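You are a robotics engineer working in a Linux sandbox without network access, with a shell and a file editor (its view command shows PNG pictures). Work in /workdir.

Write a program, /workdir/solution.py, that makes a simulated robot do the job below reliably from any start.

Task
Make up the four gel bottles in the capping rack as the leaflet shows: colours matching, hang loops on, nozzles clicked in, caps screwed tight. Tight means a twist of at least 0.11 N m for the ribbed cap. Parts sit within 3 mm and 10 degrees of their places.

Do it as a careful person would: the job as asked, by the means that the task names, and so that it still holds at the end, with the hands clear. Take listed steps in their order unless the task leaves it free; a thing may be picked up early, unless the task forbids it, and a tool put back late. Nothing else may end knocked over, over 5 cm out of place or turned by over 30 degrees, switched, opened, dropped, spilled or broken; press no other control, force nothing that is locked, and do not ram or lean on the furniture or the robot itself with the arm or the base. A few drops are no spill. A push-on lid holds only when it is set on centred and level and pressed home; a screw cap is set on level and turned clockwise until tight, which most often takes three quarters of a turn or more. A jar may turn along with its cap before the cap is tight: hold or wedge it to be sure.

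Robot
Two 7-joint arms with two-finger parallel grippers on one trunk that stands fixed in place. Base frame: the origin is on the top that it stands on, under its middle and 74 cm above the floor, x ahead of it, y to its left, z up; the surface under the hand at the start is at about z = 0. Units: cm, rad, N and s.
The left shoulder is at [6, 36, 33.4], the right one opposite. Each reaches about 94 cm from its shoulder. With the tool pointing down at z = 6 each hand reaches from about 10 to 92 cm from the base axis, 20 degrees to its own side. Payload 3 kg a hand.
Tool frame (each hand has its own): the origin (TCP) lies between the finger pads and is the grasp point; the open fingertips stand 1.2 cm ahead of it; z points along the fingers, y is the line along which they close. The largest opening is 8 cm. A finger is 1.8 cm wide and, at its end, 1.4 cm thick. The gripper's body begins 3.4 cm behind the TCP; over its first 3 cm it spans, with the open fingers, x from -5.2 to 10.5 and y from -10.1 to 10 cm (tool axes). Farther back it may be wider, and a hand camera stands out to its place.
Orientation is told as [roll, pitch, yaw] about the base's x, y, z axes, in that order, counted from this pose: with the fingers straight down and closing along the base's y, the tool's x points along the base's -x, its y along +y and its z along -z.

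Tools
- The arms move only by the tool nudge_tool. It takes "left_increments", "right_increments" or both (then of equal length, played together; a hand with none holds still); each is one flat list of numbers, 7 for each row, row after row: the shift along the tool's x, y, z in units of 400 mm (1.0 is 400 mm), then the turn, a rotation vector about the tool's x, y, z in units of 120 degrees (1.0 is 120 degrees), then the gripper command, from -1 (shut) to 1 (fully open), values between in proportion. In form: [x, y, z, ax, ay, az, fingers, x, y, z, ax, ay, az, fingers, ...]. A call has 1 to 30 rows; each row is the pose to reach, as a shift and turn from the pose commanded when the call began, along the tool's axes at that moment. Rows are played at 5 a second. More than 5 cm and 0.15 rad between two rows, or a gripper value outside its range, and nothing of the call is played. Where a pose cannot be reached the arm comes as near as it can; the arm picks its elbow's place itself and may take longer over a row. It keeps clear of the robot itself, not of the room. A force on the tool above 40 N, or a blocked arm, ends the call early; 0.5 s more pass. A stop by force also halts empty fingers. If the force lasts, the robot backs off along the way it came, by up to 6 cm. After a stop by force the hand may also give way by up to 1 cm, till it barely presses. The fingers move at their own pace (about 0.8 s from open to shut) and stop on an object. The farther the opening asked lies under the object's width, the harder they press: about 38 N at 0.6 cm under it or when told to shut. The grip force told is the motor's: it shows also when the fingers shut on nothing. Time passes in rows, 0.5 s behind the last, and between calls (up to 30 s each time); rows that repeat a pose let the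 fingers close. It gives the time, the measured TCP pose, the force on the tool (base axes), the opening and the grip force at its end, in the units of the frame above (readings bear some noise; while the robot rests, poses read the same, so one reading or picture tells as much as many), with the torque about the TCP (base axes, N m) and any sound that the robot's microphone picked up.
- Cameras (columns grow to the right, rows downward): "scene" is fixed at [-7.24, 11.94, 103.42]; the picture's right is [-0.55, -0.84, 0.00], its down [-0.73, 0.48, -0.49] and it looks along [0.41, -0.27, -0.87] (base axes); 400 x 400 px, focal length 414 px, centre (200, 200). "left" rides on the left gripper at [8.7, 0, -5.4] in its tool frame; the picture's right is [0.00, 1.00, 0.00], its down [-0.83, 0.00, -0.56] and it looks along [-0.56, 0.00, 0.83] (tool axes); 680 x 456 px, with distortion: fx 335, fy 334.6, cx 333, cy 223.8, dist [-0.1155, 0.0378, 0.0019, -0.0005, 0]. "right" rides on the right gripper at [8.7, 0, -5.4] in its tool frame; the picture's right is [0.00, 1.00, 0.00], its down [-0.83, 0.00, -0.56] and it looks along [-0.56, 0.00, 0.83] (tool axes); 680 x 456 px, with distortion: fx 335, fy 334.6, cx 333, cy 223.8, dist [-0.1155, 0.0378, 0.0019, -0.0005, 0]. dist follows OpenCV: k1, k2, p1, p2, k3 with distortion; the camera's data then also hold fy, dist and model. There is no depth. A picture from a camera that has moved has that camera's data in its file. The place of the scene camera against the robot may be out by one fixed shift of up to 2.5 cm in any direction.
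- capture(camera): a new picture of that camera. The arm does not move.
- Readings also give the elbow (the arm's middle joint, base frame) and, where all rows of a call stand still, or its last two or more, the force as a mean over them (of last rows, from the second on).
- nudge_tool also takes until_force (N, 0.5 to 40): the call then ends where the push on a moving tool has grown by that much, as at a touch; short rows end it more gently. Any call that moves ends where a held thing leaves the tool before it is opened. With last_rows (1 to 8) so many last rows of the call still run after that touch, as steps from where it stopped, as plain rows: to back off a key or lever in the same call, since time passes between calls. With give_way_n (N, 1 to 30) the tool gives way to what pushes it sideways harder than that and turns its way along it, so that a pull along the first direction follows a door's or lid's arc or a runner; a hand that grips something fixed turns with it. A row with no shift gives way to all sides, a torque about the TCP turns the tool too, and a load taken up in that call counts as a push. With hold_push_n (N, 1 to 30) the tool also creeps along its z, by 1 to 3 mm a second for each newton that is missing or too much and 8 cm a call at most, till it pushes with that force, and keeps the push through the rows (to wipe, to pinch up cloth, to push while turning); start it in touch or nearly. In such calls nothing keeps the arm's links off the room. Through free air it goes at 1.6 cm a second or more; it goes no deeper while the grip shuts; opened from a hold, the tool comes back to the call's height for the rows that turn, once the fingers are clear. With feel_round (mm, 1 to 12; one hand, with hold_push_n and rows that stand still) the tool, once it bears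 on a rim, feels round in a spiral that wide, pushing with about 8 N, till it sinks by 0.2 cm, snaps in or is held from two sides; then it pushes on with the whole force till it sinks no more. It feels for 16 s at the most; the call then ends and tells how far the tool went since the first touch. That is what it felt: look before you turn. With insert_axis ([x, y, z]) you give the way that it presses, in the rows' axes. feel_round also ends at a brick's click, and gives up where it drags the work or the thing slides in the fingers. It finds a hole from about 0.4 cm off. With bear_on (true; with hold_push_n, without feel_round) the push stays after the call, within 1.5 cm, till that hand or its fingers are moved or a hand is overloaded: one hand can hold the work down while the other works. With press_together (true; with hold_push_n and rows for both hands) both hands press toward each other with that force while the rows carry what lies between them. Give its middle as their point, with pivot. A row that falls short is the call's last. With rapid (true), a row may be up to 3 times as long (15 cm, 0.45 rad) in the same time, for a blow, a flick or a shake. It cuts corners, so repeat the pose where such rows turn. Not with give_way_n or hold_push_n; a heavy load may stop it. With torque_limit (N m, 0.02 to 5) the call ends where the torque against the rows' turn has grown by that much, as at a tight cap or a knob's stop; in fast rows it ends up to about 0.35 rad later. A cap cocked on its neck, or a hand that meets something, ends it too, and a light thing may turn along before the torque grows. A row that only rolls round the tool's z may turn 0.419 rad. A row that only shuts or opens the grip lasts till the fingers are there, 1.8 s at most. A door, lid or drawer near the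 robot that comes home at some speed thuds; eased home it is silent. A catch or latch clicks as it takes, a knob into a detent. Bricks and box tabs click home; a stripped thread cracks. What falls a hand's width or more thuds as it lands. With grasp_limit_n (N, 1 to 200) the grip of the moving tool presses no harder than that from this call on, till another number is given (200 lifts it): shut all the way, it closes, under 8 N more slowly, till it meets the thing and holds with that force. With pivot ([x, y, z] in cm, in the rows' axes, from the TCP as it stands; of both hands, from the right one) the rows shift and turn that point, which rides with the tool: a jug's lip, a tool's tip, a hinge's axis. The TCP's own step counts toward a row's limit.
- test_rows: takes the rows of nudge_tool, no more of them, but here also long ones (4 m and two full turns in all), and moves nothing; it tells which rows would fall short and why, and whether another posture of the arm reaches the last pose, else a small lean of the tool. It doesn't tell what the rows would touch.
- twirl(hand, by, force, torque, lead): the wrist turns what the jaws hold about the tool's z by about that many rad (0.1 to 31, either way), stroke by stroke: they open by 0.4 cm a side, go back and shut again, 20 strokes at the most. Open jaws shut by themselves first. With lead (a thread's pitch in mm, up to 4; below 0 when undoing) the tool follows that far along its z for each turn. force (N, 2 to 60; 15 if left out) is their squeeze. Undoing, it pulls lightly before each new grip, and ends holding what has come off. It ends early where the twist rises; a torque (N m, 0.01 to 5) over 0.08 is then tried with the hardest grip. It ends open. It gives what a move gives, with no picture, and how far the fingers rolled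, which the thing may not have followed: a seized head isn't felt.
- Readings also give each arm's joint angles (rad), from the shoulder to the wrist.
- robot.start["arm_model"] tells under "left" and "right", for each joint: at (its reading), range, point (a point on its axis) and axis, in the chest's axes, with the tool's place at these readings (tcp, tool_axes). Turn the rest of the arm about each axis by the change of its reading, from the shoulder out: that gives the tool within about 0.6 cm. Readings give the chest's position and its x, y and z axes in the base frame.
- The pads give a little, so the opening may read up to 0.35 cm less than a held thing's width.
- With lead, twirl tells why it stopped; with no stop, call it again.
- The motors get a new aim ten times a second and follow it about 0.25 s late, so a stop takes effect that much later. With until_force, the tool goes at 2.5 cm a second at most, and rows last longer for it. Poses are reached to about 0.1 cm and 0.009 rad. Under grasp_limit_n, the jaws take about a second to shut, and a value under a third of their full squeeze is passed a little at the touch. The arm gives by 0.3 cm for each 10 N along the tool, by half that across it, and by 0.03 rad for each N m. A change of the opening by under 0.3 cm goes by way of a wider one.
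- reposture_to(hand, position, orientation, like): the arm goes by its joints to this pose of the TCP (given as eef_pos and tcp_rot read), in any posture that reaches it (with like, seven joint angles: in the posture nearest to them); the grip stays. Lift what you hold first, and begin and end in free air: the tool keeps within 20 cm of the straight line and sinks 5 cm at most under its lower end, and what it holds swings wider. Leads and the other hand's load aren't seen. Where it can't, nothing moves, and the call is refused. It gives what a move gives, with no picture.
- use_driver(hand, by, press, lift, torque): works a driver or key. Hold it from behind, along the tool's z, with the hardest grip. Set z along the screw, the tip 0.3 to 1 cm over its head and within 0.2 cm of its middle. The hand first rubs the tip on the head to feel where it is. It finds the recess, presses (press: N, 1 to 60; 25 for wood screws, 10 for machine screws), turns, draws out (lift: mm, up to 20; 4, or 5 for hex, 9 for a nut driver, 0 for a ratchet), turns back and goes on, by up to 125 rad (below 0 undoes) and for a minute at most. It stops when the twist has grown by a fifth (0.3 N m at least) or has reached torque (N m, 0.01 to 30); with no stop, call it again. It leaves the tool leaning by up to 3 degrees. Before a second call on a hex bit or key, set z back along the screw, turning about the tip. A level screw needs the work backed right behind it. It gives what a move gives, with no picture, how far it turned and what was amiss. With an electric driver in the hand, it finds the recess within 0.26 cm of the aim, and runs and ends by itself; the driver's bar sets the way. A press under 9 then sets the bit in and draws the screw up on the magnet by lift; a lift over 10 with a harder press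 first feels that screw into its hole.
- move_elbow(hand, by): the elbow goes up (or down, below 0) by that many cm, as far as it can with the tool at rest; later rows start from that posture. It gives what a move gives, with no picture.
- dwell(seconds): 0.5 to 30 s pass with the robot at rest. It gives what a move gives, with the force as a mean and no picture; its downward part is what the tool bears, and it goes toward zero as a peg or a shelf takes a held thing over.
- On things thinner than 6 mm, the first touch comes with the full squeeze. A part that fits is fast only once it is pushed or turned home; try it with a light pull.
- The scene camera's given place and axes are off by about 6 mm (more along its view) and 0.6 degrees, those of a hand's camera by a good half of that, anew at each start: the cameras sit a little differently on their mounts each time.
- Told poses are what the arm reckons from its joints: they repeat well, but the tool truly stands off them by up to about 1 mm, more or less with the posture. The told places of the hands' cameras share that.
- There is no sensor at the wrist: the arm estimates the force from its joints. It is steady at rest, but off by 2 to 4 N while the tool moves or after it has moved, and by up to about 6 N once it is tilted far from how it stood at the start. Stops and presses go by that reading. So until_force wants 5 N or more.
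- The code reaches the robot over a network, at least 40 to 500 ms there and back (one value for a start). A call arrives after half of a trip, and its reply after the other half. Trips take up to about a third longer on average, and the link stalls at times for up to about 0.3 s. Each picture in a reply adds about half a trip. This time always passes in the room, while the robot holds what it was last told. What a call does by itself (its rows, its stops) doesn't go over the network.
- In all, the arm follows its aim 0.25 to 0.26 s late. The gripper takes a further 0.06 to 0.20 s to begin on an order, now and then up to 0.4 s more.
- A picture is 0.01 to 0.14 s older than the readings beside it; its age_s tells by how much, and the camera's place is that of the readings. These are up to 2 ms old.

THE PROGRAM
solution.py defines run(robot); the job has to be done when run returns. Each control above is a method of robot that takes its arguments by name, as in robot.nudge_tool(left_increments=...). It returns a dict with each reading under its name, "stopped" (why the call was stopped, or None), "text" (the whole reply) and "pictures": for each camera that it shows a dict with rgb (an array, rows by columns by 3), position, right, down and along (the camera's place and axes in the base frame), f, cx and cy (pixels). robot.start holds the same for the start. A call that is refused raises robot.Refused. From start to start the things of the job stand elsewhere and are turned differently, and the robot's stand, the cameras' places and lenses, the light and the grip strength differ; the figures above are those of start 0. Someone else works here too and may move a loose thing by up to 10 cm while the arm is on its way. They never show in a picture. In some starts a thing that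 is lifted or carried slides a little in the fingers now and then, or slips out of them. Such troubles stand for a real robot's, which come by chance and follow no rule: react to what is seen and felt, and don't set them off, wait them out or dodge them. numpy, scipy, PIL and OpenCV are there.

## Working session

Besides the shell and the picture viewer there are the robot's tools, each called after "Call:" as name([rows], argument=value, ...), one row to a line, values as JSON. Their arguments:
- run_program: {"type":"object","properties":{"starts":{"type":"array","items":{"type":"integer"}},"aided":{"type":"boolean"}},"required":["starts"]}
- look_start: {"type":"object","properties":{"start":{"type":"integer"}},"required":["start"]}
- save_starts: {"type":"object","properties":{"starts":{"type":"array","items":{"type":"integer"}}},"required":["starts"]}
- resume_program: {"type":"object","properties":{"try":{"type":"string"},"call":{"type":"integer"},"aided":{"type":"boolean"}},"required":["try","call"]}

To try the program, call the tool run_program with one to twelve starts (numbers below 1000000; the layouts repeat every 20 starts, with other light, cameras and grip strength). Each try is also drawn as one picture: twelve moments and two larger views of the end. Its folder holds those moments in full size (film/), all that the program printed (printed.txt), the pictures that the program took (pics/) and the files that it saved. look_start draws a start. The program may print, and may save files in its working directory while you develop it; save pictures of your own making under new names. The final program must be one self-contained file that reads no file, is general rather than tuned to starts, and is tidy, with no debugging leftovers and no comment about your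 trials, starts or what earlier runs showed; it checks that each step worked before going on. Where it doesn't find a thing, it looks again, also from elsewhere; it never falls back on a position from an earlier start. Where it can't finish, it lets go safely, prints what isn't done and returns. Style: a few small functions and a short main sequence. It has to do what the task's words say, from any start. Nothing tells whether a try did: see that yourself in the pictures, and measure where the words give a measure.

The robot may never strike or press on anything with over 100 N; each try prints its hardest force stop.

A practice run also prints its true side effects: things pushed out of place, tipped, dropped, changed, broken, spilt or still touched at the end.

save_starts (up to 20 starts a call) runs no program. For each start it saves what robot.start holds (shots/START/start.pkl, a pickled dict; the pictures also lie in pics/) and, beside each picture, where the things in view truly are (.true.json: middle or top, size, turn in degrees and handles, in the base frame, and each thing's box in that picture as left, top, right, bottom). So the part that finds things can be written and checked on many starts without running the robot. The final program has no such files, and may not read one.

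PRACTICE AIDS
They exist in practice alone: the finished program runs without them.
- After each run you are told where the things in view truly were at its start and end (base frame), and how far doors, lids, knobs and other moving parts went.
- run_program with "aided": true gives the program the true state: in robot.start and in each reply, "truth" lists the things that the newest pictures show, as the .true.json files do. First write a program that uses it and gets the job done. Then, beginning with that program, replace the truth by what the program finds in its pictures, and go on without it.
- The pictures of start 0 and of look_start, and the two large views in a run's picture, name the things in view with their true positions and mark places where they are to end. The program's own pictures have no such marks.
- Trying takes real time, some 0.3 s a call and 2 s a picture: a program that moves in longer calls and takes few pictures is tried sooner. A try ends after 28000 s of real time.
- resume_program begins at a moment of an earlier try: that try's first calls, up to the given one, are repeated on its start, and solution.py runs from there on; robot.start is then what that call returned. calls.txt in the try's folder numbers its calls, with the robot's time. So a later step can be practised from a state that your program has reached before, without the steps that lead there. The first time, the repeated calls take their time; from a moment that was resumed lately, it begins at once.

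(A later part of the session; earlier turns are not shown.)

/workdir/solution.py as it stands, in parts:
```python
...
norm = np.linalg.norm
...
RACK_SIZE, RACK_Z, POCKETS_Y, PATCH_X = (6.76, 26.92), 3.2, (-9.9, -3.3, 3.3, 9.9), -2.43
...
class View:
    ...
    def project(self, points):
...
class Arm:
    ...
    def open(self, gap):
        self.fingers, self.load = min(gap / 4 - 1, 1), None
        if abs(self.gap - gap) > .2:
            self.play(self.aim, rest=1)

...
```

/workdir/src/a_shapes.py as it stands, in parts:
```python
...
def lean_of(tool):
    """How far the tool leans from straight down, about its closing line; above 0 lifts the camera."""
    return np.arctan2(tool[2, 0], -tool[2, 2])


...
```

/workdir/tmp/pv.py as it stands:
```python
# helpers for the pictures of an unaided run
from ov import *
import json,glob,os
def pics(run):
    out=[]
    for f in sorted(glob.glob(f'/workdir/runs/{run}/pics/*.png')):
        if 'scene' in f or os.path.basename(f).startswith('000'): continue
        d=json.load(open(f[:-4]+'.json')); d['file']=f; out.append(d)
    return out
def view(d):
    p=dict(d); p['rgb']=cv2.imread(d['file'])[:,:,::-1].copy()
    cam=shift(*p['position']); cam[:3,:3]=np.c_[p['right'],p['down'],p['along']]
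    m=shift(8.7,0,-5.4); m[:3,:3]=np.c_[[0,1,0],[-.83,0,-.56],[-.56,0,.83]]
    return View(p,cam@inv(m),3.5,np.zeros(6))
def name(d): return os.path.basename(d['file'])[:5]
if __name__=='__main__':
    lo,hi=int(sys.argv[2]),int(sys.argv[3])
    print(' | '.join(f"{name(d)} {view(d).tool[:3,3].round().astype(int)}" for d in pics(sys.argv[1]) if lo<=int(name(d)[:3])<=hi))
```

View /workdir/runs/053_start203/film.png

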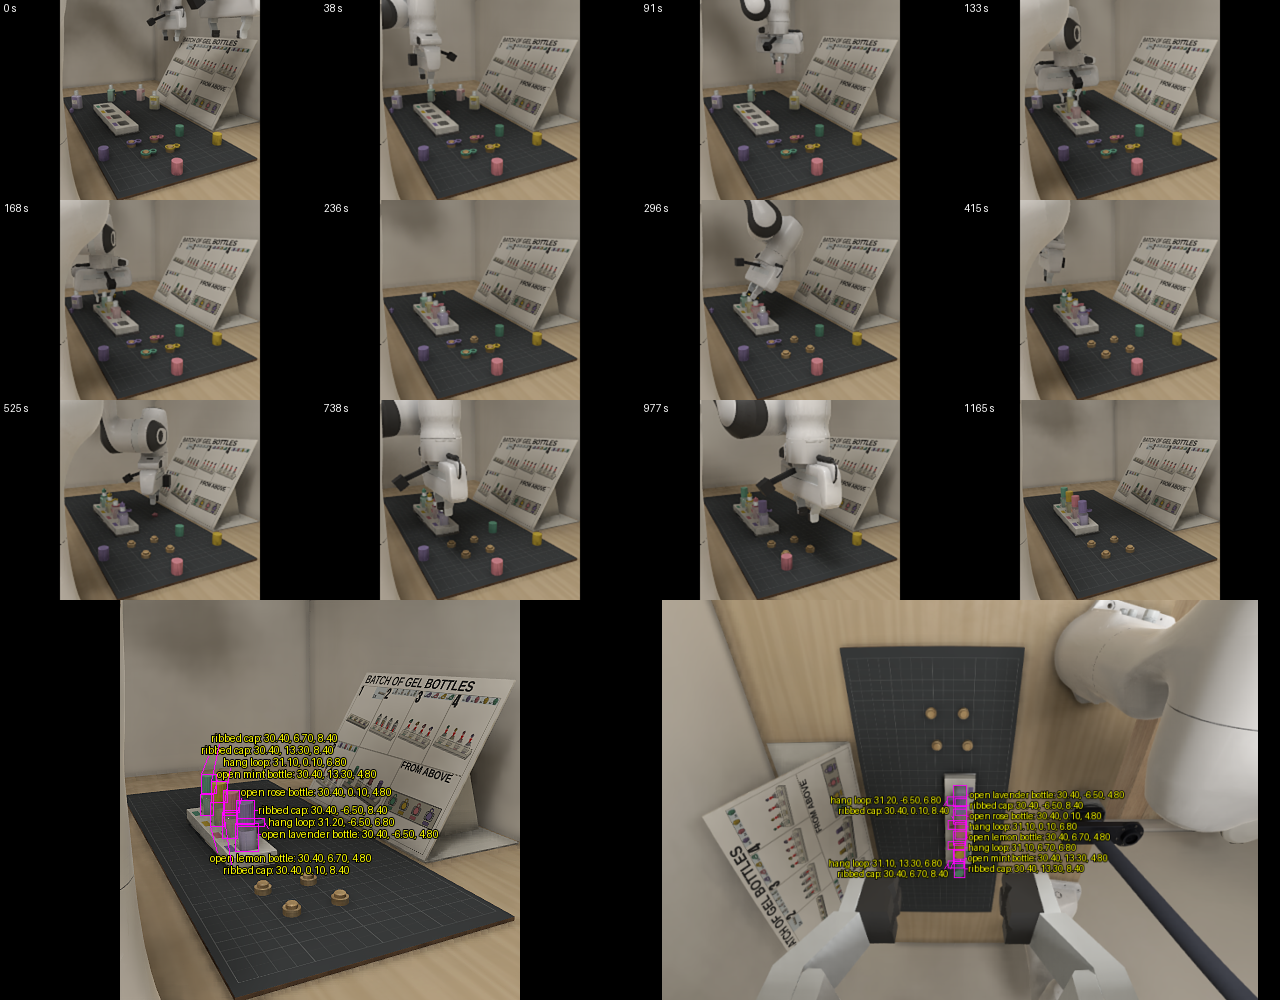

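```bash
cd /workdir; ls runs/053_start203 runs/053_start203/film; tail -25 runs/053_start203/calls.txt | cut -c1-220; grep -c -i "snap\|click" runs/053_*/calls.txt
```

```text
runs/053_start203:
calls.txt
film
film.png
pics
printed.txt
solution.py

runs/053_start203/film:
00_0s.png
01_38s.png
02_91s.png
03_133s.png
04_168s.png
05_236s.png
06_296s.png
07_415s.png
08_525s.png
09_738s.png
10_977s.png
11_1165s.png
483 1068.6 s nudge_tool
484 1073.2 s reposture_to
485 1073.4 s capture
486 1074.9 s nudge_tool
487 1078.2 s nudge_tool
488 1078.5 s capture
489 1080.6 s nudge_tool
490 1082.1 s nudge_tool
491 1083.8 s nudge_tool
492 1089.2 s reposture_to
493 1089.4 s capture
494 1090.4 s nudge_tool
495 1090.7 s capture
496 1092.6 s nudge_tool
497 1095.8 s nudge_tool
498 1097.1 s nudge_tool
499 1098.2 s nudge_tool
500 1098.4 s capture
501 1099.5 s nudge_tool
502 1101.5 s nudge_tool
503 1103.2 s nudge_tool
504 1160.3 s twirl
505 1160.5 s capture
506 1162.5 s nudge_tool
507 1165.2 s reposture_to
runs/053_start200/calls.txt:0
runs/053_start201/calls.txt:0
runs/053_start202/calls.txt:0
runs/053_start203/calls.txt:0
runs/053_start204/calls.txt:0
runs/053_start205/calls.txt:0
runs/053_start206/calls.txt:0
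runs/053_start207/calls.txt:0
runs/053_start208/calls.txt:0
runs/053_start209/calls.txt:0
```

Call:
run_program(starts=[210,211,212,213,214,215,216,217,218,219])

```text
start 210: the program ran to its end; ended at 982 s after 372 calls; force stops 0; side effects: none; picture: runs/054_start210/film.png
truly, at the start (base frame, cm): open mint bottle middle [35.8, 15.2, 4.0], turned -1.0 degrees; open lemon bottle middle [24.4, 33.3, 4.0], turned 45.0 degrees; open rose bottle middle [21.7, -5.2, 4.0], turned 14.0 degrees; open lavender bottle middle [41.7, 31.3, 4.0], turned -79.0 degrees; dropper nozzle middle [50.7, 15.3, 1.6], turned -129.0 degrees; bottling leaflet middle [63.9, -1.6, 13.3], turned -90.0 degrees
truly, at the end (base frame, cm): open mint bottle middle [30.4, 8.3, 4.8], turned 85.0 degrees; hang loop middle [31.2, 8.2, 6.8], turned -4.0 degrees; open lemon bottle middle [30.4, 1.7, 4.8], turned 85.0 degrees; hang loop middle [31.1, 1.6, 6.8], turned -4.0 degrees; open rose bottle middle [30.4, -4.9, 4.8], turned -96.0 degrees; hang loop middle [31.1, -4.9, 6.8], turned -4.0 degrees; open lavender bottle middle [30.4, -11.5, 4.8], turned -96.0 degrees; hang loop middle [31.1, -11.6, 6.8], turned -5.0 degrees; dropper nozzle middle [30.4, 8.3, 8.6], turned 55.0 degrees; ribbed cap middle [30.4, 8.3, 8.4], turned 57.0 degrees; ribbed cap middle [30.4, 1.7, 8.4], turned -110.0 degrees; dropper nozzle middle [30.4, -4.9, 8.6], turned 127.0 degrees; ribbed cap middle [30.4, -4.9, 8.4], turned 167.0 degrees; dropper nozzle middle [30.4, -11.5, 8.6], turned 46.0 degrees; ribbed cap middle [30.4, -11.5, 8.4], turned -96.0 degrees
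Not done: nothing

start 211: the program ran to its end; ended at 963 s after 407 calls; force stops 0; side effects: none; picture: runs/054_start211/film.png
truly, at the start (base frame, cm): open mint bottle middle [15.0, 24.4, 4.0], turned -24.0 degrees; open lemon bottle middle [35.3, 21.1, 4.0], turned -172.0 degrees; open rose bottle middle [17.4, 12.4, 4.0], turned -4.0 degrees; open lavender bottle middle [41.7, 26.0, 4.0], turned -10.0 degrees; ribbed cap middle [46.3, -8.5, 2.1], turned 103.0 degrees; bottling leaflet middle [58.9, -1.6, 13.3], turned -90.0 degrees; black work mat middle [30.9, -1.6, 1.0], turned -90.0 degrees; capping rack middle [25.4, -1.6, 1.9], turned -90.0 degrees
truly, at the end (base frame, cm): open mint bottle middle [25.4, 8.3, 4.8], turned 85.0 degrees; hang loop middle [26.1, 8.2, 6.8], turned -4.0 degrees; open lemon bottle middle [25.4, 1.7, 4.8], turned -94.0 degrees; hang loop middle [26.1, 1.8, 6.8], turned 1.0 degrees; open rose bottle middle [25.4, -4.9, 4.8], turned 86.0 degrees; hang loop middle [26.2, -4.9, 6.8], turned -1.0 degrees; open lavender bottle middle [25.4, -11.5, 4.8], turned -93.0 degrees; hang loop middle [26.1, -11.5, 6.8], turned 0.0 degrees; ribbed cap middle [25.4, 8.3, 8.4], turned -92.0 degrees; ribbed cap middle [25.4, 1.7, 8.4], turned 143.0 degrees; ribbed cap middle [25.4, -4.9, 8.4], turned -6.0 degrees; ribbed cap middle [25.4, -11.5, 8.4], turned 117.0 degrees
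Not done: nothing

start 212: the program ran to its end; ended at 871 s after 406 calls; force stops 0; side effects: none; picture: runs/054_start212/film.png
truly, at the start (base frame, cm): open mint bottle middle [41.0, 30.8, 4.0], turned -41.0 degrees; hang loop middle [25.7, -29.1, 1.6], turned 0.0 degrees; open lemon bottle middle [40.2, 4.0, 4.0], turned -153.0 degrees; hang loop middle [32.2, -29.1, 1.6], turned 0.0 degrees; open rose bottle middle [17.4, 10.7, 4.0], turned 65.0 degrees; hang loop middle [31.2, -22.1, 1.6], turned 0.0 degrees; open lavender bottle middle [24.5, 30.0, 4.0], turned -87.0 degrees; hang loop middle [24.7, -22.1, 1.6], turned 0.0 degrees; dropper nozzle middle [42.6, -30.7, 1.6], turned -7.0 degrees; ribbed cap middle [45.8, -0.1, 2.1], turned -134.0 degrees; ribbed cap middle [42.4, 12.3, 2.1], turned 123.0 degrees; dropper nozzle middle [14.1, -1.9, 1.6], turned 92.0 degrees; ribbed cap middle [18.5, -0.1, 2.1], turned 133.0 degrees; dropper nozzle middle [29.5, 19.8, 1.6], turned 38.0 degrees; ribbed cap middle [32.6, 5.5, 2.1], turned 143.0 degrees; bottling leaflet middle [59.7, -0.9, 13.3], turned -91.0 degrees
truly, at the end (base frame, cm): open mint bottle middle [25.4, 8.3, 4.8], turned -94.0 degrees; hang loop middle [26.1, 8.4, 6.8], turned 2.0 degrees; open lemon bottle middle [25.4, 1.7, 4.8], turned -94.0 degrees; hang loop middle [26.2, 1.7, 6.8], turned 3.0 degrees; open rose bottle middle [25.4, -4.9, 4.8], turned 86.0 degrees; hang loop middle [26.1, -4.9, 6.8], turned -5.0 degrees; open lavender bottle middle [25.4, -11.5, 4.8], turned -93.0 degrees; hang loop middle [26.1, -11.5, 6.8], turned -1.0 degrees; ribbed cap middle [25.4, 8.3, 8.4], turned 34.0 degrees; ribbed cap middle [25.4, 1.7, 8.4], turned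 -69.0 degrees; dropper nozzle middle [25.4, -4.9, 8.6], turned -121.0 degrees; ribbed cap middle [25.4, -4.9, 8.4], turned 136.0 degrees; ribbed cap middle [25.4, -11.5, 8.4], turned 133.0 degrees
Not done: nothing

start 213: the program ran to its end; ended at 931 s after 374 calls; force stops 0; side effects: none; picture: runs/054_start213/film.png
truly, at the start (base frame, cm): open mint bottle middle [20.0, 10.0, 4.0], turned 92.0 degrees; hang loop middle [30.7, -34.1, 1.6], turned 0.0 degrees; open lemon bottle middle [27.9, 28.6, 4.0], turned -32.0 degrees; hang loop middle [37.2, -34.1, 1.6], turned 0.0 degrees; open rose bottle middle [20.1, -5.6, 4.0], turned 28.0 degrees; hang loop middle [36.2, -27.1, 1.6], turned 0.0 degrees; open lavender bottle middle [41.3, 3.0, 4.0], turned -20.0 degrees; hang loop middle [29.7, -27.1, 1.6], turned 0.0 degrees; dropper nozzle middle [46.3, -38.0, 1.6], turned 62.0 degrees; ribbed cap middle [37.5, -23.1, 2.1], turned 18.0 degrees; dropper nozzle middle [45.1, 11.3, 1.6], turned 46.0 degrees; ribbed cap middle [22.5, -13.0, 2.1], turned -92.0 degrees; dropper nozzle middle [41.3, 12.8, 1.6], turned 52.0 degrees; ribbed cap middle [40.0, -13.9, 2.1], turned 41.0 degrees; dropper nozzle middle [40.7, 30.2, 1.6], turned 39.0 degrees; ribbed cap middle [23.9, -27.5, 2.1], turned 91.0 degrees
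truly, at the end (base frame, cm): open mint bottle middle [30.4, 3.3, 4.8], turned 86.0 degrees; hang loop middle [31.1, 3.3, 6.8], turned -3.0 degrees; open lemon bottle middle [30.4, -3.3, 4.8], turned 87.0 degrees; hang loop middle [31.1, -3.3, 6.8], turned -1.0 degrees; open rose bottle middle [30.4, -9.9, 4.8], turned -96.0 degrees; hang loop middle [31.1, -9.9, 6.8], turned -2.0 degrees; open lavender bottle middle [30.4, -16.5, 4.8], turned -93.0 degrees; hang loop middle [31.1, -16.6, 6.8], turned -4.0 degrees; ribbed cap middle [30.4, 3.3, 8.4], turned 77.0 degrees; ribbed cap middle [30.4, -3.3, 8.4], turned 76.0 degrees; ribbed cap middle [30.4, -9.9, 8.4], turned 57.0 degrees; ribbed cap middle [30.4, -16.5, 8.4], turned 168.0 degrees
Not done: nothing

start 214: the program ran to its end; ended at 814 s after 392 calls; force stops 0; side effects: none; picture: runs/054_start214/film.png
truly, at the start (base frame, cm): open mint bottle middle [48.0, 5.4, 4.0], turned -44.0 degrees; hang loop middle [30.7, -24.1, 1.6], turned 0.0 degrees; open lemon bottle middle [50.6, 24.8, 4.0], turned 32.0 degrees; hang loop middle [37.2, -24.1, 1.6], turned 0.0 degrees; open rose bottle middle [29.2, 38.7, 4.0], turned -92.0 degrees; hang loop middle [36.2, -17.1, 1.6], turned 0.0 degrees; open lavender bottle middle [20.9, 7.7, 4.0], turned -168.0 degrees; hang loop middle [29.7, -17.1, 1.6], turned 0.0 degrees; ribbed cap middle [50.6, -4.3, 2.1], turned 133.0 degrees; dropper nozzle middle [45.5, -10.5, 1.6], turned -9.0 degrees; ribbed cap middle [40.3, -28.6, 2.1], turned -154.0 degrees; dropper nozzle middle [47.1, -14.2, 1.6], turned -30.0 degrees; ribbed cap middle [33.5, -30.2, 2.1], turned -57.0 degrees; dropper nozzle middle [48.5, 12.5, 1.6], turned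 86.0 degrees; ribbed cap middle [47.9, 18.8, 2.1], turned -63.0 degrees; bottling leaflet middle [64.7, 0.0, 13.3], turned -89.0 degrees
truly, at the end (base frame, cm): open mint bottle middle [30.4, 13.3, 4.8], turned -94.0 degrees; hang loop middle [31.2, 13.3, 6.8], turned 0.0 degrees; open lemon bottle middle [30.4, 6.7, 4.8], turned 85.0 degrees; hang loop middle [31.1, 6.8, 6.8], turned 0.0 degrees; open rose bottle middle [30.4, 0.1, 4.8], turned -94.0 degrees; hang loop middle [31.1, 0.1, 6.8], turned -5.0 degrees; open lavender bottle middle [30.4, -6.5, 4.8], turned -96.0 degrees; hang loop middle [31.2, -6.5, 6.8], turned -2.0 degrees; ribbed cap middle [30.4, 13.3, 8.4], turned -62.0 degrees; ribbed cap middle [30.4, 6.7, 8.4], turned 14.0 degrees; ribbed cap middle [30.4, 0.1, 8.4], turned 110.0 degrees; ribbed cap middle [30.4, -6.5, 8.4], turned 105.0 degrees
Not done: nothing

start 215: the program ran to its end; ended at 829 s after 361 calls; force stops 0; side effects: none; picture: runs/054_start215/film.png
truly, at the start (base frame, cm): open mint bottle middle [21.8, 14.8, 4.0], turned 32.0 degrees; hang loop middle [30.7, -14.1, 1.6], turned 0.0 degrees; open lemon bottle middle [39.5, 44.0, 4.0], turned -60.0 degrees; hang loop middle [37.2, -14.1, 1.6], turned 0.0 degrees; open rose bottle middle [33.9, 32.9, 4.0], turned 111.0 degrees; hang loop middle [36.2, -7.1, 1.6], turned 0.0 degrees; open lavender bottle middle [51.3, 19.4, 4.0], turned 83.0 degrees; hang loop middle [29.7, -7.1, 1.6], turned 0.0 degrees; dropper nozzle middle [48.0, 25.1, 1.6], turned 75.0 degrees; ribbed cap middle [21.2, 0.6, 2.1], turned 82.0 degrees; dropper nozzle middle [41.8, 15.7, 1.6], turned -134.0 degrees; ribbed cap middle [48.4, -6.8, 2.1], turned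 54.0 degrees; dropper nozzle middle [46.8, 11.9, 1.6], turned 84.0 degrees; ribbed cap middle [39.7, 8.6, 2.1], turned 62.0 degrees; ribbed cap middle [21.3, 25.6, 2.1], turned -115.0 degrees; bottling leaflet middle [64.8, 15.3, 13.3], turned -89.0 degrees
truly, at the end (base frame, cm): open mint bottle middle [30.4, 23.3, 4.8], turned 86.0 degrees; hang loop middle [31.1, 23.3, 6.8], turned 0.0 degrees; open lemon bottle middle [30.4, 16.7, 4.8], turned -95.0 degrees; hang loop middle [31.1, 16.7, 6.8], turned -4.0 degrees; open rose bottle middle [30.4, 10.1, 4.8], turned 87.0 degrees; hang loop middle [31.1, 10.2, 6.8], turned -1.0 degrees; open lavender bottle middle [30.4, 3.5, 4.8], turned 85.0 degrees; hang loop middle [31.2, 3.5, 6.8], turned -5.0 degrees; ribbed cap middle [30.4, 23.3, 8.4], turned -117.0 degrees; dropper nozzle middle [30.4, 16.7, 8.6], turned -111.0 degrees; ribbed cap middle [30.4, 16.7, 8.4], turned -144.0 degrees; dropper nozzle middle [30.4, 10.1, 8.6], turned -123.0 degrees; ribbed cap middle [30.4, 10.1, 8.4], turned 65.0 degrees; dropper nozzle middle [30.4, 3.5, 8.7], turned -129.0 degrees; ribbed cap middle [30.4, 3.5, 8.4], turned -73.0 degrees
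Not done: nothing

start 216: the program ran to its end; ended at 859 s after 392 calls; force stops 0; side effects: none; picture: runs/054_start216/film.png
truly, at the start (base frame, cm): open mint bottle middle [29.9, 15.3, 4.0], turned -35.0 degrees; hang loop middle [30.7, -34.1, 1.6], turned 0.0 degrees; open lemon bottle middle [41.7, 25.1, 4.0], turned 106.0 degrees; hang loop middle [37.2, -34.1, 1.6], turned 0.0 degrees; open rose bottle middle [46.3, 16.3, 4.0], turned 105.0 degrees; hang loop middle [36.2, -27.1, 1.6], turned 0.0 degrees; open lavender bottle middle [23.3, 25.2, 4.0], turned 15.0 degrees; hang loop middle [29.7, -27.1, 1.6], turned 0.0 degrees; dropper nozzle middle [21.4, 15.7, 1.6], turned 78.0 degrees; ribbed cap middle [48.8, -10.5, 2.1], turned 73.0 degrees; dropper nozzle middle [43.6, -3.3, 1.6], turned 127.0 degrees; ribbed cap middle [23.6, 5.7, 2.1], turned -89.0 degrees; dropper nozzle middle [42.5, -19.9, 1.6], turned 177.0 degrees; ribbed cap middle [24.7, -40.4, 2.1], turned 48.0 degrees; dropper nozzle middle [41.5, -11.7, 1.6], turned 65.0 degrees; ribbed cap middle [47.9, -4.1, 2.1], turned -80.0 degrees
truly, at the end (base frame, cm): open mint bottle middle [30.4, 3.3, 4.8], turned -94.0 degrees; hang loop middle [31.2, 3.3, 6.8], turned -2.0 degrees; open lemon bottle middle [30.4, -3.3, 4.8], turned 85.0 degrees; hang loop middle [31.1, -3.4, 6.8], turned -4.0 degrees; open rose bottle middle [30.4, -9.9, 4.8], turned 85.0 degrees; hang loop middle [31.2, -9.9, 6.8], turned -4.0 degrees; open lavender bottle middle [30.4, -16.5, 4.8], turned -94.0 degrees; hang loop middle [31.1, -16.5, 6.8], turned -1.0 degrees; ribbed cap middle [30.4, 3.3, 8.4], turned -120.0 degrees; ribbed cap middle [30.4, -3.3, 8.4], turned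 91.0 degrees; ribbed cap middle [30.4, -9.9, 8.4], turned -161.0 degrees; ribbed cap middle [30.4, -16.5, 8.4], turned 85.0 degrees
Trouble with the yellow bottle: stopped in row 5 (left hand): the held thing left the tool; the commanded pose is now the measured one
Not done: nothing

start 217: the program ran to its end; ended at 764 s after 357 calls; force stops 0; side effects: none; picture: runs/054_start217/film.png
truly, at the start (base frame, cm): open mint bottle middle [43.3, 13.6, 4.0], turned 146.0 degrees; hang loop middle [30.7, -24.1, 1.6], turned 0.0 degrees; open lemon bottle middle [31.6, 34.6, 4.0], turned 174.0 degrees; hang loop middle [37.2, -24.1, 1.6], turned 0.0 degrees; open rose bottle middle [19.0, -1.9, 4.0], turned -3.0 degrees; hang loop middle [36.2, -17.1, 1.6], turned 0.0 degrees; open lavender bottle middle [21.0, 9.2, 4.0], turned 3.0 degrees; hang loop middle [29.7, -17.1, 1.6], turned 0.0 degrees; dropper nozzle middle [47.5, -26.3, 1.6], turned 131.0 degrees; ribbed cap middle [51.2, 0.1, 2.1], turned -101.0 degrees; ribbed cap middle [33.2, 26.5, 2.1], turned -167.0 degrees; dropper nozzle middle [30.6, -12.6, 1.6], turned 61.0 degrees; ribbed cap middle [38.2, 1.2, 2.1], turned 65.0 degrees; dropper nozzle middle [23.1, 30.4, 1.6], turned -129.0 degrees; ribbed cap middle [47.8, -7.2, 2.1], turned 115.0 degrees; bottling leaflet middle [64.4, 4.1, 13.3], turned -89.0 degrees
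truly, at the end (base frame, cm): open mint bottle middle [30.4, 13.3, 4.8], turned 86.0 degrees; hang loop middle [31.2, 13.2, 6.8], turned -3.0 degrees; open lemon bottle middle [30.4, 6.7, 4.8], turned -93.0 degrees; hang loop middle [31.1, 6.8, 6.8], turned 3.0 degrees; open rose bottle middle [30.4, 0.1, 4.8], turned 87.0 degrees; hang loop middle [31.1, 0.1, 6.8], turned -3.0 degrees; open lavender bottle middle [30.4, -6.5, 4.8], turned 88.0 degrees; hang loop middle [31.1, -6.6, 6.8], turned -3.0 degrees; dropper nozzle middle [30.4, 13.3, 8.6], turned -55.0 degrees; ribbed cap middle [30.4, 13.3, 8.4], turned 65.0 degrees; dropper nozzle middle [30.4, 6.7, 8.6], turned -24.0 degrees; ribbed cap middle [30.4, 6.7, 8.4], turned 1.0 degrees; dropper nozzle middle [30.4, 0.1, 8.6], turned 146.0 degrees; ribbed cap middle [30.4, 0.1, 8.4], turned 51.0 degrees; ribbed cap middle [30.4, -6.5, 8.4], turned -77.0 degrees
Not done: nothing

start 218: the program ran to its end; ended at 1134 s after 443 calls; force stops 1, the hardest at 40 N; side effects: none; picture: runs/054_start218/film.png
truly, at the start (base frame, cm): open mint bottle middle [43.5, 20.1, 4.0], turned -103.0 degrees; hang loop middle [25.7, -24.1, 1.6], turned 0.0 degrees; open lemon bottle middle [36.1, 30.9, 4.0], turned -109.0 degrees; hang loop middle [32.2, -24.1, 1.6], turned 0.0 degrees; open rose bottle middle [43.7, 4.1, 4.0], turned 117.0 degrees; hang loop middle [31.2, -17.1, 1.6], turned 0.0 degrees; open lavender bottle middle [29.8, 36.5, 4.0], turned -94.0 degrees; hang loop middle [24.7, -17.1, 1.6], turned 0.0 degrees; dropper nozzle middle [24.5, -13.2, 1.6], turned 154.0 degrees; ribbed cap middle [36.6, 7.9, 2.1], turned 75.0 degrees; dropper nozzle middle [25.7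, 24.1, 1.6], turned 127.0 degrees; dropper nozzle middle [43.9, 11.3, 1.6], turned 61.0 degrees; ribbed cap middle [43.8, -21.3, 2.1], turned 17.0 degrees; dropper nozzle middle [35.5, 24.1, 1.6], turned 38.0 degrees; ribbed cap middle [44.4, -2.3, 2.1], turned -13.0 degrees; bottling leaflet middle [58.9, 3.4, 13.3], turned -90.0 degrees
truly, at the end (base frame, cm): open mint bottle middle [25.4, 13.3, 4.8], turned -96.0 degrees; hang loop middle [26.1, 13.2, 6.8], turned -4.0 degrees; open lemon bottle middle [25.4, 6.7, 4.8], turned -95.0 degrees; hang loop middle [26.2, 6.7, 6.8], turned -6.0 degrees; open rose bottle middle [25.4, 0.1, 4.8], turned 86.0 degrees; hang loop middle [26.1, 0.0, 6.8], turned -4.0 degrees; open lavender bottle middle [25.4, -6.5, 4.8], turned -92.0 degrees; hang loop middle [26.0, -6.5, 6.8], turned 0.0 degrees; dropper nozzle middle [25.4, 13.3, 8.6], turned -142.0 degrees; ribbed cap middle [25.4, 13.3, 8.4], turned 107.0 degrees; ribbed cap middle [25.4, 6.7, 8.4], turned -59.0 degrees; ribbed cap middle [25.4, 0.1, 8.4], turned 178.0 degrees; ribbed cap middle [25.4, -6.5, 8.4], turned 158.0 degrees
Trouble with the green nozzle: stopped in row 3 (left hand): the held thing left the tool; the commanded pose is now the measured one
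Trouble with the green nozzle: stopped in row 2 (left hand): the force on the tool passed its limit at 40 N (the readings are from after the stop); the commanded pose is now the measured one
Not done: nothing

start 219: the program ran to its end; ended at 1047 s after 481 calls; force stops 0; side effects: none; picture: runs/054_start219/film.png
truly, at the start (base frame, cm): open mint bottle middle [15.4, 4.5, 4.0], turned 75.0 degrees; open lemon bottle middle [41.1, 39.4, 4.0], turned 166.0 degrees; open rose bottle middle [26.1, 45.8, 4.0], turned 125.0 degrees; open lavender bottle middle [22.9, 33.7, 4.0], turned -20.0 degrees; dropper nozzle middle [45.8, 13.4, 1.6], turned 146.0 degrees; ribbed cap middle [40.3, 14.4, 2.1], turned 85.0 degrees; ribbed cap middle [21.7, -26.2, 2.1], turned -127.0 degrees; ribbed cap middle [42.0, 8.9, 2.1], turned 12.0 degrees; bottling leaflet middle [59.8, 11.1, 13.3], turned -91.0 degrees; black work mat middle [30.9, 8.4, 1.0], turned -90.0 degrees
truly, at the end (base frame, cm): open mint bottle middle [25.4, 18.3, 4.8], turned 86.0 degrees; hang loop middle [26.1, 18.2, 6.8], turned -3.0 degrees; open lemon bottle middle [25.4, 11.7, 4.8], turned 86.0 degrees; hang loop middle [26.1, 11.6, 6.8], turned -1.0 degrees; open rose bottle middle [25.4, 5.1, 4.8], turned 87.0 degrees; hang loop middle [26.2, 5.1, 6.8], turned -1.0 degrees; open lavender bottle middle [25.4, -1.5, 4.8], turned -93.0 degrees; hang loop middle [26.1, -1.5, 6.8], turned -1.0 degrees; ribbed cap middle [25.4, 18.3, 8.4], turned -12.0 degrees; ribbed cap middle [25.4, 11.7, 8.4], turned -169.0 degrees; ribbed cap middle [25.4, 5.1, 8.4], turned 141.0 degrees; ribbed cap middle [25.4, -1.5, 8.4], turned 179.0 degrees
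Trouble with the pink bottle: stopped in row 5 (left hand): the held thing left the tool; the commanded pose is now the measured one
Trouble with the green hang loop: the green hang loop has tipped in the fingers
Not done: nothing
```

```bash
cd /workdir/tmp; cat > fin.py <<'EOF'
from pv import *
RK={**dict.fromkeys((0,4,5,8,9,13,16),(30.4,-6.6)),**dict.fromkeys((1,10),(30.4,-1.6)),**dict.fromkeys((2,11,12),(25.4,-1.6)),**dict.fromkeys((3,6,7,14,17),(30.4,3.4)),15:(30.4,13.4),18:(25.4,3.4),19:(25.4,8.4)}
rows=[]
for r in sorted(glob.glob('/workdir/runs/05[34]_start*')):
    run=r.split('/')[-1]; s=int(run.split('start')[1]); rk=RK[s%20]
    calls=[l.split() for l in open(r+'/calls.txt')]; tw=[int(c[0]) for c in calls if c[-1]=='twirl']
    P=[(int(name(d)[:3]),d) for d in pics(run)]; tiles=[]
    for y in POCKETS_Y[::-1]:
        at=np.array([rk[0],rk[1]+y,8.]); c=[]
        for n,d in P:
            v=view(d); t=v.tool[:3,3]
            if norm((t-at)[:2])<1.6 and t[2]>13.4: c.append((n,v,d))
        # the last look from above before this bottle's cap was brought, and the look after tightening
        capn=[n for n,d in P if n-1 in tw and norm((view(d).tool[:3,3]-at)[:2])<1]
        before=[e for e in c if e[0]<tw[0]-16][-1]
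        for v in (before[1],view(dict(P)[capn[-1]])):
            u=v.project(at-(0,0,.5)); h=int(2.7*335/norm(at-v.camera[:3,3]))
            tiles.append(cv2.resize(cv2.getRectSubPix(v.image.astype(np.uint8),(2*h,2*h),tuple(map(float,u))),(84,84),interpolation=cv2.INTER_AREA))
    row=np.hstack(tiles[0::2]+tiles[1::2]); cv2.putText(row,str(s),(2,12),0,.45,(255,0,0),1); rows.append(row)
cv2.imwrite('/workdir/tmp/final_check.png',np.hstack([np.vstack(rows[:10]),np.zeros((840,12,3),np.uint8),np.vstack(rows[10:])])[:,:,::-1])
EOF
python3 fin.py; cd /workdir; cmp solution.py runs/054_start219/solution.py && cmp solution.py runs/053_start200/solution.py && echo same program; cat runs/05[34]_*/printed.txt | cut -c1-70 | sort | uniq -c
```

```text
same program
     20 Not done: nothing
      1 Trouble with the green cap: stopped (left hand): the held thing left t
      1 Trouble with the green hang loop: the green hang loop has tipped in th
      1 Trouble with the green nozzle: stopped in row 2 (left hand): the force
      1 Trouble with the green nozzle: stopped in row 3 (left hand): the held 
      1 Trouble with the pink bottle: stopped in row 5 (left hand): the held t
      1 Trouble with the pink cap: the pink cap does not look as expected
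      1 Trouble with the pink nozzle: stopped (right hand): the held thing lef
      1 Trouble with the purple nozzle: stopped in row 1 (left hand): the forc
      1 Trouble with the yellow bottle: stopped in row 5 (left hand): the held
      1 Trouble with the yellow hang loop: stopped in row 5 (left hand): the hTraceback (most recent call last):
  File "/workdir/tmp/fin.py", line 16, in <module>
    for v in (before[1],view(dict(P)[capn[-1]])):
                                     ~~~~^^^^
IndexError: list index out of range
```

```bash
cd /workdir/tmp; tail -8 ../runs/053_start200/calls.txt; ls ../runs/053_start200/pics | grep png | tail -6;  python3 pv.py 053_start200 300 400 | cut -c1-900
```

```text
357 791.6 s nudge_tool
358 793.7 s nudge_tool
359 795.1 s nudge_tool
360 854.7 s twirl
361 854.9 s capture
362 856.8 s nudge_tool
363 857.9 s nudge_tool
364 860.8 s reposture_to
384_left.png
387_left.png
392_left.png
394_left.png
399_left.png
405_left.png
303_l [ 30 -10  14] | 306_l [42  6 13] | 309_l [45  1  6] | 314_l [30 -3 15] | 316_l [30 -3 13] | 322_l [30 -3 14] | 328_l [30 -3 10] | 332_l [53 -3 13] | 335_l [47 -3  6] | 340_l [ 30 -16  14] | 342_l [ 30 -16  13] | 348_l [ 30 -16  14] | 354_l [ 30 -16  10] | 358_l [ 27 -30  13] | 361_l [ 21 -29   6] | 366_l [30  3 15] | 368_l [30  3 13] | 373_l [30  3 14] | 380_l [30  3 10] | 384_l [ 34 -38  13] | 387_l [ 27 -40   6] | 392_l [ 30 -10  15] | 394_l [ 30 -10  13] | 399_l [ 30 -10  14]
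```

```bash
cd /workdir/tmp; python3 - <<'EOF'
s=open('fin.py').read()
a=s.index("    calls=["); b=s.index("        for v in (before")
s=s[:a]+'''    V=[view(d) for d in pics(run)]; tiles=[]
    def over(v,y,lo,hi): return norm(v.tool[:2,3]-(rk[0],rk[1]+y))<1.8 and lo<v.tool[2,3]<hi
    first=min(i for i,v in enumerate(V) for y in POCKETS_Y if over(v,y,9.2,10.4) and abs(lean_of(v.tool))<.05 and i>len(V)*.6)
    for y in POCKETS_Y[::-1]:
        at=np.array([rk[0],rk[1]+y,8.])
        before=[v for v in V[:first-4] if over(v,y,13.4,15)][-1]; after=[v for v in V if over(v,y,9.2,10.6)][-1]
'''+s[b:].replace("(before[1],view(dict(P)[capn[-1]]))","(before,after)")
open('fin.py','w').write(s)
EOF
python3 fin.py
```

```text
(no output)
```

View /workdir/tmp/final_check.png

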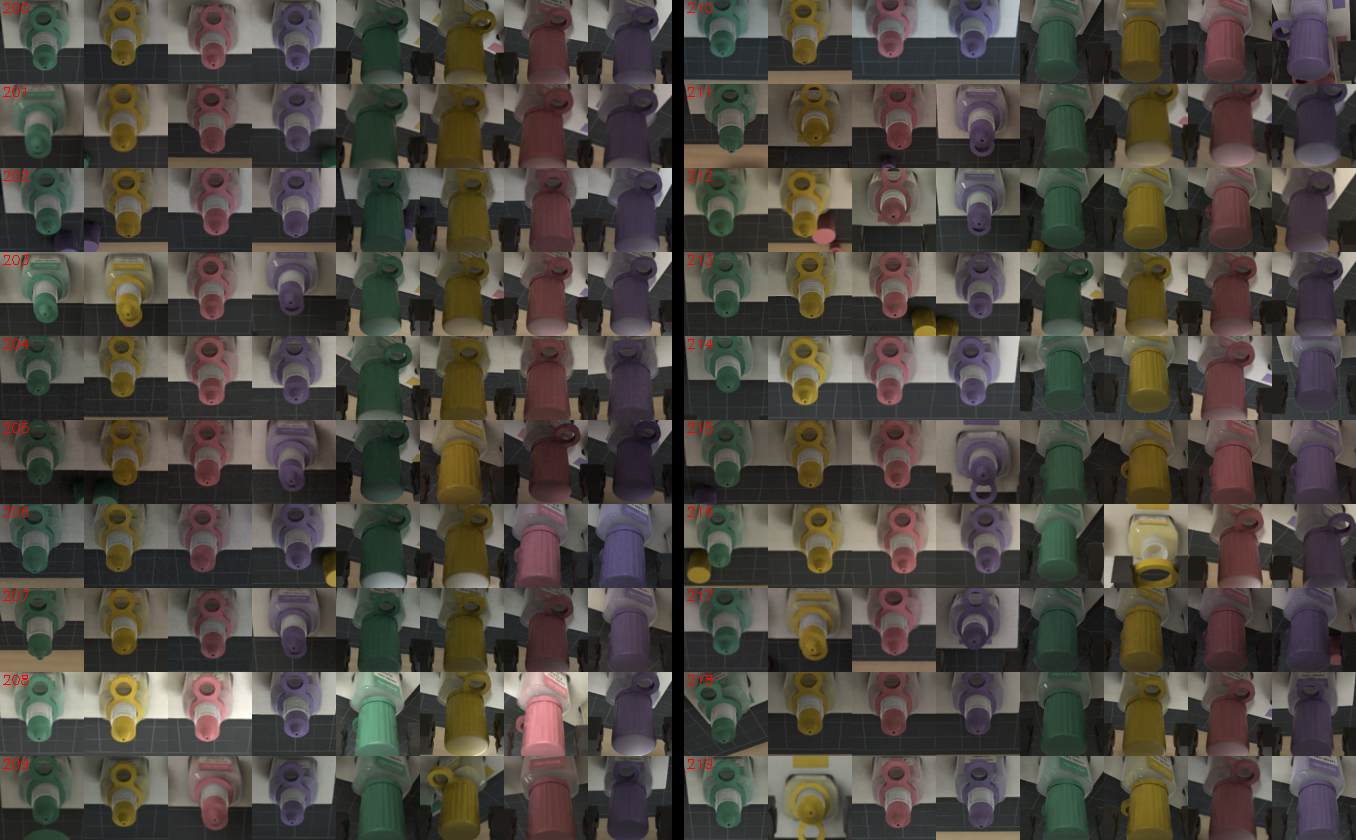

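```bash
cd /workdir/tmp; grep -c twirl ../runs/05[34]_*/calls.txt | sed 's/.*start//; s/\/calls.txt//' | tr '\n' ' '; echo; python3 - <<'EOF'
from pv import *
D=[d for d in pics('054_start216') if norm(view(d).tool[:2,3]-(30.4,-3.3))<1.8]
print([(name(d),round(view(d).tool[2,3],2)) for d in D])
cv2.imwrite('c216.png',cv2.resize(cv2.imread(D[-1]['file']),None,fx=.7,fy=.7))
EOF
```

```text
200:4 201:4 202:4 203:4 204:4 205:4 206:4 207:4 208:4 209:4 210:4 211:4 212:4 213:4 214:4 215:4 216:4 217:4 218:4 219:4 
[('134_r', np.float64(16.51)), ('141_r', np.float64(13.66)), ('212_l', np.float64(12.81)), ('214_l', np.float64(10.14)), ('223_l', np.float64(14.07)), ('260_l', np.float64(14.03)), ('262_l', np.float64(11.25)), ('269_l', np.float64(14.03)), ('394_r', np.float64(14.28)), ('396_r', np.float64(12.92)), ('402_r', np.float64(13.82)), ('408_r', np.float64(9.2))]
```

View /workdir/tmp/c216.png

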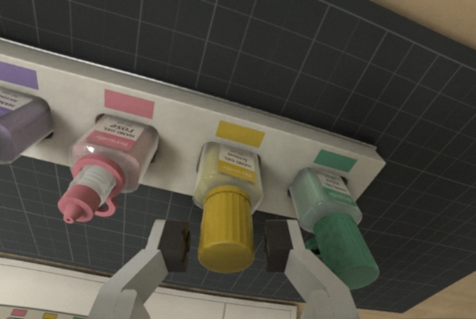

